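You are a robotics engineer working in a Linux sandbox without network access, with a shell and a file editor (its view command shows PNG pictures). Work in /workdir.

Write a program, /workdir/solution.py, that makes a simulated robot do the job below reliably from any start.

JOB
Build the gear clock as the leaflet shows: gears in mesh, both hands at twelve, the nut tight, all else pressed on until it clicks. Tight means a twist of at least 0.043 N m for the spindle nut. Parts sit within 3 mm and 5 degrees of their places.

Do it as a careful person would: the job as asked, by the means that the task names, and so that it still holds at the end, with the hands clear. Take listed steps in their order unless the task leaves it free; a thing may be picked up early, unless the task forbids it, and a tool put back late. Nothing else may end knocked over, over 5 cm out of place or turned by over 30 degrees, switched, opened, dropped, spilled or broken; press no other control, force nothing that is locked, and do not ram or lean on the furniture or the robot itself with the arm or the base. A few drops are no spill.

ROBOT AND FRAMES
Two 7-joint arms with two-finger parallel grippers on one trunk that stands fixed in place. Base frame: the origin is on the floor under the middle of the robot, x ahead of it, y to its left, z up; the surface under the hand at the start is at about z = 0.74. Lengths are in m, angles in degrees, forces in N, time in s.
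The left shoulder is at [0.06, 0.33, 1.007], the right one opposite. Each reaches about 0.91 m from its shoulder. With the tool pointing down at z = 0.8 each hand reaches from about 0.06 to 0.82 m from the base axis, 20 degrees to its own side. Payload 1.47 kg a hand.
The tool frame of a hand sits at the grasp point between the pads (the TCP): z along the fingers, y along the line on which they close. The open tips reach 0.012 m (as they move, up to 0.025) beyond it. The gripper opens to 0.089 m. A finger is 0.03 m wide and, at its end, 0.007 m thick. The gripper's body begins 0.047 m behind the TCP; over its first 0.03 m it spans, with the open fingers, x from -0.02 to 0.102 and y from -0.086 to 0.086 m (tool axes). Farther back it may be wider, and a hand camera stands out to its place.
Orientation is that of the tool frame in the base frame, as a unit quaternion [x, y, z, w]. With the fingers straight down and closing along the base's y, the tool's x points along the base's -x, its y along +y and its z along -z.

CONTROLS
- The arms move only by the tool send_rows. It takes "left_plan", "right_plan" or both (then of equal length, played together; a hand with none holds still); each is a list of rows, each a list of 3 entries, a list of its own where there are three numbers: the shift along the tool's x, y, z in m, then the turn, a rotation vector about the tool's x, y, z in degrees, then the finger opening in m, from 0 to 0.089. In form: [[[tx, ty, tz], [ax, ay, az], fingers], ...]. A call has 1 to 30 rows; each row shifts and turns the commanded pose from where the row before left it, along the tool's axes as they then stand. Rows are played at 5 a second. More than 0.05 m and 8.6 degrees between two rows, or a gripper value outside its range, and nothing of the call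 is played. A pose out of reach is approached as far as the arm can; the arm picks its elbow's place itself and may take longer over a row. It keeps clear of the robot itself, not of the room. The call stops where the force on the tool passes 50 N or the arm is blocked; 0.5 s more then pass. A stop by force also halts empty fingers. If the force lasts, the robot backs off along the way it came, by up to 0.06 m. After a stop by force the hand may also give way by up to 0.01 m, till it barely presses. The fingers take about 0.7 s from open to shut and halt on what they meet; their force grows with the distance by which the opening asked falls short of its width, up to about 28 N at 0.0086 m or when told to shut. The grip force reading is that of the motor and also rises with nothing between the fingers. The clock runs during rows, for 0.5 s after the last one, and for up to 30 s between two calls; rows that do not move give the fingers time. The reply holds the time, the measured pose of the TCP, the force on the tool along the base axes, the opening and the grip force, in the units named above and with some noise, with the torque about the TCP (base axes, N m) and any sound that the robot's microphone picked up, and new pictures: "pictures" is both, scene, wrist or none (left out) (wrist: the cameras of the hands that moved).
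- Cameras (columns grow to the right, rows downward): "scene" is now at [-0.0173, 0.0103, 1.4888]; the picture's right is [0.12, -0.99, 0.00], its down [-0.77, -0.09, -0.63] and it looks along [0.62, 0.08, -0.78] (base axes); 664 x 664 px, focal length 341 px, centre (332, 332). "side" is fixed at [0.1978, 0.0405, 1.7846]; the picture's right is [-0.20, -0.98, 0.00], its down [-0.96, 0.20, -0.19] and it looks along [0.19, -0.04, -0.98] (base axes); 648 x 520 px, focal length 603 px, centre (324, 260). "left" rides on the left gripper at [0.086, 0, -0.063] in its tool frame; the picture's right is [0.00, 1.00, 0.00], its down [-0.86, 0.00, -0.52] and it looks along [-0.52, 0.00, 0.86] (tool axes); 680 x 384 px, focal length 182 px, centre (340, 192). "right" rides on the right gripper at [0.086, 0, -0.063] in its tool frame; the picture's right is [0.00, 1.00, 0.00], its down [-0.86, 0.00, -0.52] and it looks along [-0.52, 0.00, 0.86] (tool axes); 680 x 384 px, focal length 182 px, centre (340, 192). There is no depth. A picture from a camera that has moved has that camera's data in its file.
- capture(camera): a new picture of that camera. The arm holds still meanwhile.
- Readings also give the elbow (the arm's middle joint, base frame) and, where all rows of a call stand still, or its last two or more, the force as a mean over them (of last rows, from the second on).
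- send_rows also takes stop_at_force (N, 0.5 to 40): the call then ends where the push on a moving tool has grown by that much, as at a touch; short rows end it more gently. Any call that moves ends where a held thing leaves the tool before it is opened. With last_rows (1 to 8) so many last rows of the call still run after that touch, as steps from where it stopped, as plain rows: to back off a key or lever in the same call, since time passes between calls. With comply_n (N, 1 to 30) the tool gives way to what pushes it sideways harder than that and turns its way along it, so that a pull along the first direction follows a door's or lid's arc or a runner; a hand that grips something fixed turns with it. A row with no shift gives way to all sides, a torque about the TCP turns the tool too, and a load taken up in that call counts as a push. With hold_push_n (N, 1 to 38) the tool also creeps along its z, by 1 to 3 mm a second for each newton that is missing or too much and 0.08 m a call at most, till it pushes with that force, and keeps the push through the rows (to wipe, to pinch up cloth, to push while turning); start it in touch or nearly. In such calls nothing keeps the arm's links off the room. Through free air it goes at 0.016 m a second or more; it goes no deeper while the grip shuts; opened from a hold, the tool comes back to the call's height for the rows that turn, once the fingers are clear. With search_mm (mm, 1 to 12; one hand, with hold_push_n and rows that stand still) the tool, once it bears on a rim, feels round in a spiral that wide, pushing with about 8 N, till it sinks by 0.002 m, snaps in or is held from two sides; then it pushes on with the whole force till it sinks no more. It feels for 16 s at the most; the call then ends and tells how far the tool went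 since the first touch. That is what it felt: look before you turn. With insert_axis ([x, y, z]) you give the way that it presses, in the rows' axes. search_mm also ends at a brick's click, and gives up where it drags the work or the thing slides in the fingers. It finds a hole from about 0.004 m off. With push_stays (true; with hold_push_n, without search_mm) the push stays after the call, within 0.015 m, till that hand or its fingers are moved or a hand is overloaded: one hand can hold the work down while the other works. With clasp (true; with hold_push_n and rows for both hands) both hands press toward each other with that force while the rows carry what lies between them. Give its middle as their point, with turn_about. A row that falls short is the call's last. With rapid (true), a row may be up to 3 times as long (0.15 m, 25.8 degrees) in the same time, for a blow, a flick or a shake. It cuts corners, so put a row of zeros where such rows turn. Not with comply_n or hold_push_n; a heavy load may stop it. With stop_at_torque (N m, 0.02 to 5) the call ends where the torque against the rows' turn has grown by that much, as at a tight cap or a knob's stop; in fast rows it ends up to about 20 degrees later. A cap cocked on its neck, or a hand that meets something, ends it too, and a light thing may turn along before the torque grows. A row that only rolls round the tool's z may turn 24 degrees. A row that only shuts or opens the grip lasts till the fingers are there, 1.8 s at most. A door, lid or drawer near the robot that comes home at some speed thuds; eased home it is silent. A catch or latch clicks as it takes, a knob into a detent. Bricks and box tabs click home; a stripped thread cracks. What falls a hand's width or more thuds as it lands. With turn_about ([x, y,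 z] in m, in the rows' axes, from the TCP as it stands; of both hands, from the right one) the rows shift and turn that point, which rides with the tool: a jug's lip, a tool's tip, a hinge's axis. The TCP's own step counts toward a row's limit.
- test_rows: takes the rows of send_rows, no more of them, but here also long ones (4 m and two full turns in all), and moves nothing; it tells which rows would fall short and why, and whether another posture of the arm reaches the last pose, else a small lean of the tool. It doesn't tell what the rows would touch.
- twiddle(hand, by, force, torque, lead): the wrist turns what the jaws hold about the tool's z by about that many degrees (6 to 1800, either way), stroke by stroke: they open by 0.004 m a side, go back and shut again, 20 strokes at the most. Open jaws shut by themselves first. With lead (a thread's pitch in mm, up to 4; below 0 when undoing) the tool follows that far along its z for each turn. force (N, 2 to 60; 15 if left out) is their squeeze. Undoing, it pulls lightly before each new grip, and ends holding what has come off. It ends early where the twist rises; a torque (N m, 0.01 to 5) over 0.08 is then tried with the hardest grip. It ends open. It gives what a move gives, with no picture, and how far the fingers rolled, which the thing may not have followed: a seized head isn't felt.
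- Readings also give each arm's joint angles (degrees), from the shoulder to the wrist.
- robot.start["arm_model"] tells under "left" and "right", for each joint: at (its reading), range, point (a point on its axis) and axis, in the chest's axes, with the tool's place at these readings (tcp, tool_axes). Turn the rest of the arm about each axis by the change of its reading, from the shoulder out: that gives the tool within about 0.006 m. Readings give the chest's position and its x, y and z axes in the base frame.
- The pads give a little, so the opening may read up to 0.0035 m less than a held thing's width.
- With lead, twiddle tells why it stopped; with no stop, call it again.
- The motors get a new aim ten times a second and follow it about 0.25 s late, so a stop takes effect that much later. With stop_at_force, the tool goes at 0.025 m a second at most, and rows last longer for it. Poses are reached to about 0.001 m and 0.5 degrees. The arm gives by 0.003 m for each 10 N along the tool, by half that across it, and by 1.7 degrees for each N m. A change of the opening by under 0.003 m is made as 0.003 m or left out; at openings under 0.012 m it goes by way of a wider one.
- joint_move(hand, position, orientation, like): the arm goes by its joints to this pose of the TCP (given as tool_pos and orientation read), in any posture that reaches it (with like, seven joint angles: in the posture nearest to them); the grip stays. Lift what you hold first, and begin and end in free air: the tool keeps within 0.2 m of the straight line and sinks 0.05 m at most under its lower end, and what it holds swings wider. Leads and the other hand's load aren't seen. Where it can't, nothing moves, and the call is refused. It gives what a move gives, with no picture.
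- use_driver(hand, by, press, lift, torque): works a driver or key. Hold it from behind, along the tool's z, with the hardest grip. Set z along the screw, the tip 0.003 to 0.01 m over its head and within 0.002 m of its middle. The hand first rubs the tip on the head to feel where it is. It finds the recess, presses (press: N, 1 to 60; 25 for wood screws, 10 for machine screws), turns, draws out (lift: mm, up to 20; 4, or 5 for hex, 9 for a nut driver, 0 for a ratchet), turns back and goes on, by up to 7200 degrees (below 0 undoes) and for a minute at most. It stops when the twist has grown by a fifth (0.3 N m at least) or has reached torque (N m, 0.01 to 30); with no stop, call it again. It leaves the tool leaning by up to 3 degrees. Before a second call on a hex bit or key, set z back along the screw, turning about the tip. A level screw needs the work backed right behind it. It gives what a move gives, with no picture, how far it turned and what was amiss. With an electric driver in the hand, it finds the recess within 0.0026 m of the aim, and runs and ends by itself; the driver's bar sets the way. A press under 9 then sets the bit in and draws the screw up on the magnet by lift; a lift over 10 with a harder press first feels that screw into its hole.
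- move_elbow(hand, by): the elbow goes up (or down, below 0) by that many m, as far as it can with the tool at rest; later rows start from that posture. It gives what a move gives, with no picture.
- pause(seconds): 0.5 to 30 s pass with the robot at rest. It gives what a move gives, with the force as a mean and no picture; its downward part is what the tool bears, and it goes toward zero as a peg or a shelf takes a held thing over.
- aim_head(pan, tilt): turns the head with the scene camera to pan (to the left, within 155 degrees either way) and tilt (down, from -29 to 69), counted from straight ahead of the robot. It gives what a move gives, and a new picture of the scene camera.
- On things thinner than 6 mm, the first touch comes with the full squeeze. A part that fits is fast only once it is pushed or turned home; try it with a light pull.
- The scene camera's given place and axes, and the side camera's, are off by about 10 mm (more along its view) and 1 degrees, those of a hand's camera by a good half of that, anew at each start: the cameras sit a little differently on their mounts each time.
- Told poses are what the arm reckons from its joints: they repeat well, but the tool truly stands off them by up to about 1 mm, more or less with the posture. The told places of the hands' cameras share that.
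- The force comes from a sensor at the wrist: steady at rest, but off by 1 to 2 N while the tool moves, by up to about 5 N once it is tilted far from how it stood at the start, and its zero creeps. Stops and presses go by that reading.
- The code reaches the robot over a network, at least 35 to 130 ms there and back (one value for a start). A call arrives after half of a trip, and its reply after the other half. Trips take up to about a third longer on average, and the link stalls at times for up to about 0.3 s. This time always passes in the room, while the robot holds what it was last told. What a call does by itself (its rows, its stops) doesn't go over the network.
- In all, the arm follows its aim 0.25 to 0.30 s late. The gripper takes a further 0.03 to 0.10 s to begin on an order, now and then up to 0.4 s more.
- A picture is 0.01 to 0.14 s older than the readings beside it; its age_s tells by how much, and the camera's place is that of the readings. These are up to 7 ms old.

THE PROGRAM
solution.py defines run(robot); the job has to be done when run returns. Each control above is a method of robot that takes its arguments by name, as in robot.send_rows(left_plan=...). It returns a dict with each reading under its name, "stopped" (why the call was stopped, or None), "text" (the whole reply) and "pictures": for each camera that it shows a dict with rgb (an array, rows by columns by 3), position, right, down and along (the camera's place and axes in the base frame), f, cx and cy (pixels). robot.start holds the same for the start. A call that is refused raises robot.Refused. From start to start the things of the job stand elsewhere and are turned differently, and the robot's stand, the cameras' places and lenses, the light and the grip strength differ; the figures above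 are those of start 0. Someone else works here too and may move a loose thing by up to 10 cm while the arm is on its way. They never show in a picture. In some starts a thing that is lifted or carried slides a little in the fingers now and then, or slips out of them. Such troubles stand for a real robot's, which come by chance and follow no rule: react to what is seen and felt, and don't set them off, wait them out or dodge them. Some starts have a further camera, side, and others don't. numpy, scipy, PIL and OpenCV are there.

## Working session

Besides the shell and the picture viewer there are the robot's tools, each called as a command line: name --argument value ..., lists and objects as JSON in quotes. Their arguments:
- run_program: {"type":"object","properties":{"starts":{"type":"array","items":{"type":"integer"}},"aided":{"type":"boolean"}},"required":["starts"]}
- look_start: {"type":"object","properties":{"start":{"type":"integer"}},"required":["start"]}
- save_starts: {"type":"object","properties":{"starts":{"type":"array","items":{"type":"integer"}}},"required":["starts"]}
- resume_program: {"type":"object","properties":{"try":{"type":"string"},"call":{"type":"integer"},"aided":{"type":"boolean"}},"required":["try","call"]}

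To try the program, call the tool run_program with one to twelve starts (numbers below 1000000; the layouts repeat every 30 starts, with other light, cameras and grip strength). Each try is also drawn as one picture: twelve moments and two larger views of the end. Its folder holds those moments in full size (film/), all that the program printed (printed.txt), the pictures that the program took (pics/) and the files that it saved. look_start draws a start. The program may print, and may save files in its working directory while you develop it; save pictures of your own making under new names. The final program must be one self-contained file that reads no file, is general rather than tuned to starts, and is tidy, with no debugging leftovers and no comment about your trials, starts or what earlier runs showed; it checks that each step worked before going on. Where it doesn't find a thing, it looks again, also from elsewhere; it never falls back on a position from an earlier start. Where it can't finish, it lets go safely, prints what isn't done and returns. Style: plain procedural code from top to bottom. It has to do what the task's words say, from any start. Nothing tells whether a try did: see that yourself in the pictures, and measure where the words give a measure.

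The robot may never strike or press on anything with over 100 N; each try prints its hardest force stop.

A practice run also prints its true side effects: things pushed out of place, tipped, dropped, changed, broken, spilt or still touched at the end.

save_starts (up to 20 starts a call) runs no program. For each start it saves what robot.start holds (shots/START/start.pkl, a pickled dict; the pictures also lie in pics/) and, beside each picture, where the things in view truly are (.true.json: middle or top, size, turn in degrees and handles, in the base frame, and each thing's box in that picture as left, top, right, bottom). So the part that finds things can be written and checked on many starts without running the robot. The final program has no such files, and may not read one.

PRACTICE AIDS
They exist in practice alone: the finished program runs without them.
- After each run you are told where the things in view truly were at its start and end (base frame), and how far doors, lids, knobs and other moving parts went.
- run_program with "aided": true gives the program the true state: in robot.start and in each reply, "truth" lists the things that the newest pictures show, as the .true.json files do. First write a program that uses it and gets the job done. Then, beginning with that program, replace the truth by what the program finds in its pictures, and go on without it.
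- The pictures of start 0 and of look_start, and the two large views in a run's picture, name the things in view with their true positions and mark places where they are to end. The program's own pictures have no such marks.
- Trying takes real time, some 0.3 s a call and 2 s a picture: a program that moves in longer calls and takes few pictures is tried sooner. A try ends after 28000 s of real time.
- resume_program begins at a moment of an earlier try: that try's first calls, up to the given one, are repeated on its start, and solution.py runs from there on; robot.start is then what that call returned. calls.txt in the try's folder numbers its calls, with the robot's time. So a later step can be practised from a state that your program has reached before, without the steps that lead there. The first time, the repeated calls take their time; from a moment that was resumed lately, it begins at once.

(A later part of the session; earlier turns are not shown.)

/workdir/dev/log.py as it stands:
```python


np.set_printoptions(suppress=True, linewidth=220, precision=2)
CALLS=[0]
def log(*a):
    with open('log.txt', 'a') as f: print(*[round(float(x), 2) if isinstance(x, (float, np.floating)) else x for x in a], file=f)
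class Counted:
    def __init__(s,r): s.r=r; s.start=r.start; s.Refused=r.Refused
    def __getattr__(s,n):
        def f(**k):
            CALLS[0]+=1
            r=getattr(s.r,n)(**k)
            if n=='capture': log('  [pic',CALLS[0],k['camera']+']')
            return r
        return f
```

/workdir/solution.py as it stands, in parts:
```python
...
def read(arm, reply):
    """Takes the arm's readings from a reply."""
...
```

```bash
cd /workdir && python3 build.py final && wc -l solution.py && awk 'length>120' solution.py | head && grep -n "#dev\|log(" solution.py | head; python3 -c "import ast;ast.parse(open('solution.py').read())"; cat build.py
```

```text
1770 lines
1770 solution.py
407:    teal = np.log((colours[..., 1:].min(-1) + 15) / (colours[..., 0] + 15))
461:    logs = np.log(colours + 5)
import sys,glob
fs=sorted(glob.glob('/workdir/src/*.py'))
final='final' in sys.argv
t=''
for f in fs:
    t+=open(f).read()
    if f.endswith('10_head.py') and not final: t+=open('/workdir/dev/log.py').read()
if final: t=''.join(l for l in t.splitlines(True) if not l.rstrip().endswith('#dev'))
else:
    t+='\n\n_run=run\ndef run(robot):\n    import traceback\n    try: _run(Counted(robot))\n    except Exception: log(traceback.format_exc()); raise\n'
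    for a in sys.argv[1:]: t+=open(a).read()
open('/workdir/solution.py','w').write(t); compile(t,'s','exec'); print(len(t.splitlines()),'lines')
```

```bash
cd /workdir && cat src/80_fit.py
```

```text
# Fitting a part

def seat_yaw(job, arm, step, cost=0):
    """A yaw over a seat at which the fingers clear the axles and a further cost, given per yaw, is low."""
    seat = seat_of(job, step)
    yaws = yaw_choices(arm, seat)
    axles = np.array([on_plaque(job.plaque, axle) for axle in AXLES if apart(axle, step.spot) > 1])
    room = apart(finger_prints(seat, yaws, step.part.width + 7)[:, :, None], axles).min((1, 2))
    return yaws[np.argmin(cost + 0.02 * abs(yaws - easy_yaw(arm, seat)) + np.clip(15 - room, 0, None))]


def carry_over_pin(job, arm, step):
    """Carries the held part to just over its pin, turned as it has to sit. Tells if it is still held."""
    yaws = yaw_choices(arm, seat_of(job, step))
    cramped = np.minimum(np.arange(len(yaws)), np.arange(len(yaws))[::-1]) < 4
    yaw = seat_yaw(job, arm, step, abs(turn_missing(job, step, yaws + arm.held[3])) + 6 * cramped)
    goal = tool_for(arm, seat_of(job, step, step.pin + 4), yaw)
    if travel(job, arm, goal, yaw) and holds(arm, step.part):
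        lower(arm, goal[2], 4, 3)
        play(arm, [(STILL, STILL)])
    return holds(arm, step.part) and apart(arm.at, goal) < 4


def line_up(job, arm, step):
    """Measures the held part against the plaque in one picture and turns it right.

    Returns the TCP's place with the part on the pin's top, or None if the part or the plaque is lost.
    """
    refound = False
    for _ in range(4):
        pose = in_hand(arm, arm.held)
        far = apart(pose, seat_of(job, step)) > 6 or pose[2] > job.plaque[2] + step.pin + 15
        if far and not carry_over_pin(job, arm, step):
            return None
        view = look(arm)
        if not track_plaque(job, view) and not refound:
            refound = refind_plaque(job, arm)
            if not refound:
                return None
            continue
        arm.held = fit_hold(view, arm, step.part)
        pose = in_hand(arm, arm.held)
        if apart(pose, seat_of(job, step)) <= 6:
            yaws = yaw_choices(arm, pose)
            yaw = np.clip(yaw_of(arm.axes) + turn_missing(job, step, pose[3]), yaws.min() - 6, yaws.max() + 6)
            go(arm, tool_for(arm, seat_of(job, step, step.pin + 2), yaw), yaw)
            return tool_for(arm, seat_of(job, step, step.pin), yaw_of(arm.axes))
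    return None


def gauge_slide(arm, part, top):
    """Rests the rim of a part that has slid in the fingers on its pin, to learn how far it has slid along them."""
    centre_on(arm, top + part.width / 4 * arm.axes[:, 1])
    lower(arm, top[2] - 8, 3.5)
    arm.held += (top[2] - arm.at[2]) * np.array([-1, 0, 1, 0])
    log("  GAUGE", top[2] - arm.at[2])  #dev
    glide(arm, arm.aim + 6 * UP, step=2)


def put_on_pin(job, arm, step):
    """Lowers the held part onto its pin, trying beside the aim while it lands on the pin's top. Tells if it went on."""
    arm.clicked = False
    for radius in (0.7, 1.0, 1.4, 1.8):
        along, depths = arm.held[0], []
        top = line_up(job, arm, step)
        if top is not None and abs(arm.held[0] - along) > 1.5:
            gauge_slide(arm, step.part, top)
            top = line_up(job, arm, step)
        if top is None:
            return False
        for shift in [STILL] + [radius * spin(yaw_of(arm.axes) + angle)[:, 0] for angle in (180, 0, 120, 240, 60, 300)]:
            centre_on(arm, top + shift)
            bottom, zero = top[2] - step.pin + step.home - 2, arm.force[2]
            lower(arm, bottom, 3.5)
            sunk = top[2] - arm.at[2]
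            log("  sunk", sunk, "foot", step.pin - sunk, "xy err", (spin(-yaw_of(arm.axes)) @ (arm.at - top))[:2])  #dev
            if not holds(arm, step.part):
                return False
            on_pin = sunk > (1.2 if step.part.fit == "screw" else 3)
            if not on_pin:
                glide(arm, arm.aim + 4 * UP, step=2, rest=3)
                on_pin = zero - arm.force[2] > 2.2
                log("  pull", zero - arm.force[2])  #dev
            elif step.part.fit != "screw" and step.pin - sunk > step.home + 2.5:
                lower(arm, bottom, 7)
                log("  pushed on: foot", step.pin - top[2] + arm.at[2])  #dev
            if on_pin:
                release(job, arm)
                return True
            depths.append(sunk)
            if min(depths) < -1.5 or min(depths) > 1.2 and len(depths) > 2:
                arm.held += min(depths) * np.array([-1, 0, 1, 0])
                break
    return False


def lost_over_pin(job, arm, step):
    """Tells if the part has left the fingers over a tall pin, on which it may sit now, and if so draws them clear."""
    lost = not holds(arm, step.part) and step.home > 10 and apart(arm.at, seat_of(job, step)) < 40
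    if lost:
        release(job, arm)
    return lost


def look_at_seat(job, arm, step, turn=0):
    """A picture from over a seat that also updates the plaque's pose, or None."""
    arm.opening = 60
    for refound in (False, True):
        seat = seat_of(job, step)
        yaws = yaw_choices(arm, seat)
        travel(job, arm, seat, np.clip(seat_yaw(job, arm, step) + turn * arm.side, yaws.min(), yaws.max()))
        view = look(arm)
        if track_plaque(job, view) or refound:
            return view
        if not refind_plaque(job, arm):
            break
    return None


def touch_top(job, arm, step):
    """Touches a part's top with the fingertips, either side of a pin that stands out. Returns its foot's height."""
    arm.opening = 0 if step.pin < step.home + step.part.height else step.part.width / 2 + 2.6
    top = seat_of(job, step, step.home + step.part.height + TIP)
    travel(job, arm, top, seat_yaw(job, arm, step))
    if not lower(arm, max(top[2] + 8, job.plaque[2] + step.pin + TIP + 3), 3, 3):
        centre_on(arm, top)
        lower(arm, top[2] - 6, 3)
    log("  touch: foot", tips_level(arm) - job.plaque[2] - step.part.height, "gap", arm.gap, arm.clicked)  #dev
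    return tips_level(arm) - job.plaque[2] - step.part.height


def see_gear(job, arm, step):
    """Tells if a gear is seen on its axle, and notes how it is turned."""
    part = step.part
    for turn in (0, 35, 70):
        view = look_at_seat(job, arm, step, turn)
        if view is None:
            break
        view = brightened(view)
        poses = np.array([np.r_[seat_of(job, step, height), yaw] for height in np.arange(-1, 12, 1.5) + step.home
                          for yaw in np.arange(0, part.period, 3)])
        pose = poses[edge_scores(view, part.outline, poses, 0.7).argmax()]
        pose, score = fit_part(view, part, pose, 0, 0)
        log("  seen", score, pose[:3] - seat_of(job, step), "lacks", turn_missing(job, step, pose[3]))  #dev
        if score > 0.27:
            step.yaw = pose[3] - job.plaque[3]
            return True
    return False


def see_hand(job, arm, step):
    """The turn that a hand on the spindle lacks to point at twelve, or None if it isn't seen."""
    blade, best, lacking = step.part.blade, 0.35, None
    for turn in (0, 35, 70):
        view = look_at_seat(job, arm, step, turn)
        if view is None:
            break
        poses = np.array([np.r_[seat_of(job, step, step.home), yaw] for yaw in range(0, 360, 2)])
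        pose = poses[edge_scores(view, blade, poses, 0.7).argmax()]
        pose, _ = fit_outline(lambda trial: [(view, trial)], blade, pose, [0.4, 0.4, 0.01, 5], [1.5, 1.2, 1.2],
                              swell=0.5)
        score = edge_scores(view, blade, pose)
        log("  blade", step.name, score, "lacks", turn_missing(job, step, pose[3]))  #dev
        if score > best:
            best, lacking = score, turn_missing(job, step, pose[3])
        if best > 0.58:
            break
    return lacking


def grip_on_pin(job, arm, step, foot, yaw):
    goal = seat_of(job, step, foot + step.part.tips + TIP)
    arm.opening = step.part.width + 8
    travel(job, arm, goal, yaw)
    lower(arm, goal[2], 4, 2)
    centre_on(arm, goal)
    set_fingers(arm, 0)


def set_down_turned(arm, clear, yaw):
    """Lifts the held gear to a point, turns it and lets it down. Returns the height at which the TCP stops."""
    glide(arm, clear, step=2)
    glide(arm, clear, facing(yaw), turn_step=5)
    lower(arm, clear[2] - 9, 3.5)
    return arm.at[2]


def feel_into_mesh(job, arm, step, foot):
    """Tries a gear on its axle at four turns within a tooth, and leaves it at the one where it sinks deepest."""
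    yaws = yaw_choices(arm, seat_of(job, step))
    middle = seat_yaw(job, arm, step, 6 * (abs(yaws - yaws.mean()) > np.ptp(yaws) / 2 - 12))
    yaws = middle + step.part.period * np.array([-3, -1, 1, 3]) / 8
    grip_on_pin(job, arm, step, foot, yaws[0])
    clear = arm.aim + max(step.home + 5.5 - foot, 2) * UP
    levels = [set_down_turned(arm, clear, yaw) for yaw in yaws]
    set_down_turned(arm, clear, yaws[np.argmin(levels)])
    log("FEEL mesh", np.array(levels + [arm.at[2]]) - job.plaque[2] - step.part.tips - TIP, arm.gap)  #dev
    release(job, arm)


def mesh(job, arm, step):
    """Checks by sight and touch that a gear is down on its axle, and feels it into mesh if it may ride on its mate."""
    for limit in (0.45 if step.mate else 1, 0.9, 1.1, 1.3):
        if not see_gear(job, arm, step):
            return False
        foot = touch_top(job, arm, step)
        if -2 < foot - step.home < limit:
            return True
        feel_into_mesh(job, arm, step, max(foot, step.home))
    return False


def is_on_pin(job, arm, step):
    return look_at_seat(job, arm, step) is not None and touch_top(job, arm, step) > step.home - 3.5


def click_on(job, arm, step):
    """Presses on a part until it clicks, giving way to the side so that the push stays straight."""
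    for _ in range(3):
        if not is_on_pin(job, arm, step):
            return False
        if arm.clicked:
            return True
        play(arm, [(STILL, STILL)] * 2)
        start, zero = arm.aim, arm.force
        for _ in range(30):
            load = arm.force - zero
            if arm.clicked or load[2] > 38 or not glide(arm, arm.aim + np.r_[0.3 * load[:2], -1.5]):
                break
        log("  pressed", load, "foot", tips_level(arm) - job.plaque[2] - step.part.height, arm.clicked)  #dev
        glide(arm, start, step=5)
        if arm.clicked:
            return True
    return False


def turn_hand(job, arm, step, turn):
    """Grips a hand on the spindle by its flats and turns it, at first beyond its aim, which frees its catch."""
    log("TURN on pin", turn)  #dev
    yaws = yaw_choices(arm, seat_of(job, step))
    askew = off_flats(step.part, job.plaque[3] + 90 - turn - yaws)
    turn = np.clip(turn, -np.ptp(yaws) / 2, np.ptp(yaws) / 2)
    yaw = seat_yaw(job, arm, step, abs((yaws + turn)[:, None] - yaws).min(1) + 3 * abs(askew))
    grip_on_pin(job, arm, step, step.home, yaw)
    glide(arm, arm.aim, facing(yaw + turn + 7 * np.sign(turn)), turn_step=4)
    glide(arm, arm.aim, facing(yaw + turn), turn_step=4)
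    lower(arm, arm.aim[2] - 2, 3.5)
    release(job, arm)


def set_to_twelve(job, arm, step):
    """Turns a hand on the spindle until it is seen to point at twelve, and clicks it home again where that frees it."""
    for tolerance in (2, 2, 2.5, 2.5, 3, 3, 3.5, 4):
        turn = see_hand(job, arm, step)
        if turn is None or abs(turn) < tolerance:
            return turn is not None
        turn_hand(job, arm, step, turn)
        if not click_on(job, arm, step):
            break
    return False


def twist_home(arm, last_yaw, zero):
    """Turns the held nut on in small steps while its twist rises. Returns the twist that it bore over three steps."""
    twists = [0, 0, 0]
    while len(twists) < 18 and yaw_of(arm.aim_axes) > last_yaw and min(twists[-3:]) < 0.07:
        glide(arm, arm.aim, facing(yaw_of(arm.aim_axes) - 2.5), rest=2)
        twists.append(arm.twist - zero)
        if len(twists) > 11 and max(twists[-3:]) < 0.02:
            break
    log("   twists", np.array(twists[3:]), arm.gap)  #dev
    return min(twists[-3:])


def tighten(job, arm, step):
    """Screws the nut down stroke by stroke. Tells if it is down and tight."""
    resisted = 0
    for stroke in range(50):
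        arm.opening = step.part.width + 9
        if stroke % 5 == 0 or arm.aim[2] > job.plaque[2] + TRAVEL - 5:
            if look_at_seat(job, arm, step) is None:
                return False
            arm.opening = step.part.width + 9
            travel(job, arm, seat_of(job, step), yaw_choices(arm, seat_of(job, step)).max())
            lower(arm, job.plaque[2] + step.home + 3.5 + TIP, 4, 2)
        grip = seat_of(job, step, step.home + 3.5 + TIP)
        yaws = yaw_choices(arm, grip)
        glide(arm, grip, facing(yaws.max()), turn_step=8.5, rest=2)
        centre_on(arm, grip)
        zero = arm.twist
        set_fingers(arm, 0)
        log("  stroke", stroke, "gap", arm.gap, "zero", zero, arm.twist, (arm.at - grip))  #dev
        if not holds(arm, step.part):
            release(job, arm)
            return False
        if resisted and twist_home(arm, yaws.min(), zero) > max(0.05, 0.075 - 0.006 * resisted):
            release(job, arm)
            if touch_top(job, arm, step) < step.home + 2.2:
                return True
            rise(job, arm)
            continue
        free = glide(arm, arm.aim, facing(yaws.min()), turn_step=7, stop_at_torque=0.04)
        resisted = 0 if free else resisted + 1
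        if resisted: log("   resists", arm.twist - zero, yaw_of(arm.axes))  #dev
        set_fingers(arm, step.part.width + 9)
    return False


def fasten(job, arm, step):
    """Finishes a part that has been put on its pin. Tells if it is there and fast."""
    if step.part.fit == "mesh":
        return mesh(job, arm, step)
    if step.part.fit == "screw":
        return is_on_pin(job, arm, step) and tighten(job, arm, step)
    return click_on(job, arm, step)


def bring_within_reach(job):
    """Draws the plaque nearer by an axle or the bare spindle while a seat that is still to fill lies too far off."""
    for _ in range(3):
        waiting = [step for step in job.steps if not step.done]
        seat = max((seat_of(job, step) for step in waiting), key=lambda point: stretch(handiest(job, point), point))
        excess = stretch(handiest(job, seat), seat) - REACH
        if excess < 5:
            return
        posts = [step for step in job.steps if step.name == "cap" or step.name == "hour hand" and not step.done]
        post = min(posts, key=lambda step: (min(stretch(arm, seat_of(job, step)) for arm in job.arms) > REACH + 10,
                                            apart(seat_of(job, step), seat)))
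        arm = use(job, handiest(job, seat_of(job, post)))
        if look_at_seat(job, arm, post) is None:
            return
        grip = seat_of(job, post, 16 + TIP)
        arm.opening = 26
        log("DRAW plaque", post.spot, excess)  #dev
        if travel(job, arm, grip, seat_yaw(job, arm, post)) and not lower(arm, grip[2], 4, 2):
            set_fingers(arm, 0)
            glide(arm, arm.aim - [min(45, 1.3 * excess + 15), 0, 0], step=4, stop_at_force=25)
            log("  drawn", arm.gap, arm.force, arm.stopped)  #dev
        release(job, arm)
        refind_plaque(job, arm)


def make_room(job, arm, sight):
    """Frees a part that lies against the plaque's edge or among the things on it. Returns where it should be then."""
    if past_edge(job.plaque, sight.pose) < -3:
        return drag_clear(job, arm, sight)
    push_plaque(job, arm, sight.pose)
    return sight.pose


def do_step(job, step):
    """Fetches a part and fits it, beginning anew when it is missed, lost or has to be set down.

    A part that has fallen and then won't go on its pin is taken to stand on its head.
    """
    failed, duds, left_at, lost_at, shoves, on_head = [], [], None, None, 0, False
    for _ in range(30):
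        bring_within_reach(job)
        sight = find_part(job, step, left_at, lost_at, duds)
        if sight is None and not duds:
            return False
        if sight is None:
            duds = []
            continue
        if on_head and not sight.part.lean:
            sight.part = step.part.fallen[0]
        grip = choose_grip(job, step, sight, failed)
        arm = use(job, grip.arm)
        arm.lost_at = None
        higher = grasp(job, arm, sight, grip, 3 + 4 * min(len(failed) + bool(sight.part.lean), 3))
        if arm.held is None:
            log("GRASP failed")  #dev
            failed.append(grip)
            left_at = sight.pose if len(failed) > 1 or step.name in job.upset else None
            beyond = past_edge(job.plaque, sight.pose)
            hemmed = step.name in job.upset and (len(failed) > 2 if beyond < -3 else beyond < step.part.radius + 14)
            if len(failed) > 5 or higher < 3 and arm.gap < 10:
                failed, duds = [], duds + [sight.pose]
            elif hemmed and shoves < 4:
                failed, shoves, left_at, lost_at = [], shoves + 1, make_room(job, arm, sight), None
            continue
        on_head = False
        if step.name not in job.upset and past_edge(job.plaque, arm.source) > 50 and stretch(arm, arm.source) < 620:
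            arm.vacated.append((step.part.radius, arm.source))
        if sight.part.lean or sight.slope.any() or grip.shift or higher > 3:
            left_at = set_aside(job, arm, sight, grip)
        elif not can_fit(job, arm, seat_of(job, step)):
            left_at = hand_over(job, arm, step, sight)
        elif put_on_pin(job, arm, step) or lost_over_pin(job, arm, step):
            if fasten(job, arm, step):
                return step.part.period != 360 or set_to_twelve(job, arm, step)
            log("FASTEN failed")  #dev
            left_at, arm.lost_at = None, seat_of(job, step)
        elif holds(arm, step.part):
            on_head = step.name in job.upset and bool(step.part.fallen)
            left_at = rest_spot(job, arm) if step.name in job.upset else arm.source
            put_down(job, arm, left_at, grip.yaw)
        else:
            log("LOST", arm.gap, arm.lost_at)  #dev
            left_at, arm.lost_at = None, arm.at if arm.lost_at is None else arm.lost_at
            release(job, arm)
        failed, lost_at = [], arm.lost_at
        if lost_at is not None or sight.part.lean:
            job.upset.add(step.name)
    return False


def make_job(robot):
    """The state of the work. centre: where the plaque was first seen; upset: kinds of parts that may have fallen."""
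    return SimpleNamespace(robot=robot, arms=[make_arm(robot, "left", 1), make_arm(robot, "right", -1)], arm=None,
                           plaque=np.r_[WORKTOP + TABLE_DEPTH * UP, 0], centre=None, steps=leaflet_steps(),
                           viewpoints=list(VIEWPOINTS), upset=set())


def build(job):
    """Does the steps in their order, up to the first one that fails."""
    for step in job.steps:
        if step.done: continue  #dev
        log("=====", step.name, "call", CALLS[0])  #dev
        step.done = do_step(job, step)
        if not step.done:
            break
        if step is job.steps[-1]: [see_hand(job, job.arm, s) for s in job.steps[12:14] if stretch(job.arm, seat_of(job, s)) < 700]  #dev


def run(robot):
    job = make_job(robot)
    try:
        if get_ready(job):
            build(job)
    except robot.Refused as refusal:
        print("The robot refused a move:", refusal)
    if job.arm is not None:
        if job.arm.held is not None:
            put_down(job, job.arm, job.arm.source, yaw_of(job.arm.axes))
        park(job, job.arm)
    missing = [step.name for step in job.steps if not step.done]
    print("Not done: " + ", ".join(missing) if missing else "The clock is built.")
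```

```bash
cd /workdir && grep -c FEEL runs/057_*/log.txt; grep -h "FEEL\|FASTEN\|Traceback\|LOST" runs/057_*/log.txt | head -50; cp solution.py dev/final_058.py; rm -rf dev/src058; cp -r src dev/src058; grep -n "turn_on_pin\|hand_turn" solution.py; python3 - <<'E'
import ast,re
src=open('/workdir/solution.py').read()
t=ast.parse(src)
defs=[n.name for n in t.body if isinstance(n,(ast.FunctionDef,ast.ClassDef))]
for n in t.body:
    if isinstance(n,ast.Assign):
        for x in ast.walk(n):
            if isinstance(x,ast.Name) and isinstance(x.ctx,ast.Store): defs.append(x.id)
    if isinstance(n,(ast.Import,ast.ImportFrom)):
        defs+= [a.asname or a.name for a in n.names]
loads=[x.id for x in ast.walk(t) if isinstance(x,ast.Name) and isinstance(x.ctx,ast.Load)]
print('unused',[d for d in defs if d not in loads])
import builtins
stores=set(x.id for x in ast.walk(t) if isinstance(x,ast.Name) and isinstance(x.ctx,ast.Store))|set(a.arg for x in ast.walk(t) if isinstance(x,ast.arguments) for a in x.args+x.kwonlyargs+([x.vararg] if x.vararg else [])+([x.kwarg] if x.kwarg else []))|set(x.name for x in ast.walk(t) if isinstance(x,(ast.FunctionDef,ast.ExceptHandler)))
print('undefined',set(l for l in loads if l not in stores and l not in defs and not hasattr(builtins,l)))
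E
```

```text
runs/057_start101/log.txt:3
runs/057_start102/log.txt:3
runs/057_start103/log.txt:3
runs/057_start104/log.txt:2
runs/057_start105/log.txt:4
runs/057_start106/log.txt:3
runs/057_start120/log.txt:2
FEEL mesh [3.33 3.03 1.43 1.33 1.23] 15.9
FEEL mesh [3.38 3.48 1.18 0.88 1.18] 15.9
FEEL mesh [3.71 3.61 1.71 1.71 1.81] 15.9
FEEL mesh [2.77 0.57 0.47 3.17 0.47] 14.8
FEEL mesh [3.  0.8 1.  3.7 0.8] 15.5
FEEL mesh [3.09 0.99 0.99 3.59 0.79] 14.8
FASTEN failed
FEEL mesh [2.83 2.93 0.73 0.63 0.53] 16.0
FEEL mesh [5.1 3.2 1.5 3.6 1.4] 16.0
FEEL mesh [4.44 4.14 4.14 1.44 1.44] 14.7
LOST 0.0 [417.9 126.5 833.3]
FEEL mesh [3.24 3.14 3.14 1.14 1.24] 14.7
FEEL mesh [3.42 1.02 1.12 3.12 1.12] 14.7
FEEL mesh [3.08 1.18 1.18 3.48 0.98] 16.0
FEEL mesh [0.65 0.75 3.75 3.85 0.65] 16.0
FEEL mesh [3.48 1.88 1.78 3.98 1.98] 16.0
FEEL mesh [5.06 4.96 2.66 2.76 2.56] 14.7
FEEL mesh [3.53 1.43 3.93 4.03 1.13] 14.7
FEEL mesh [3.35 1.55 1.55 3.65 1.35] 14.7
FEEL mesh [2.79 2.89 0.49 0.49 0.39] 16.1
LOST 0.0 [448.6 358.3 835. ]
FEEL mesh [ 1.44  1.44 -0.86 -1.16 -1.06] 16.0
FEEL mesh [6.63 1.33 1.13 3.73 1.23] 14.7
unused ['run']
undefined set()
```

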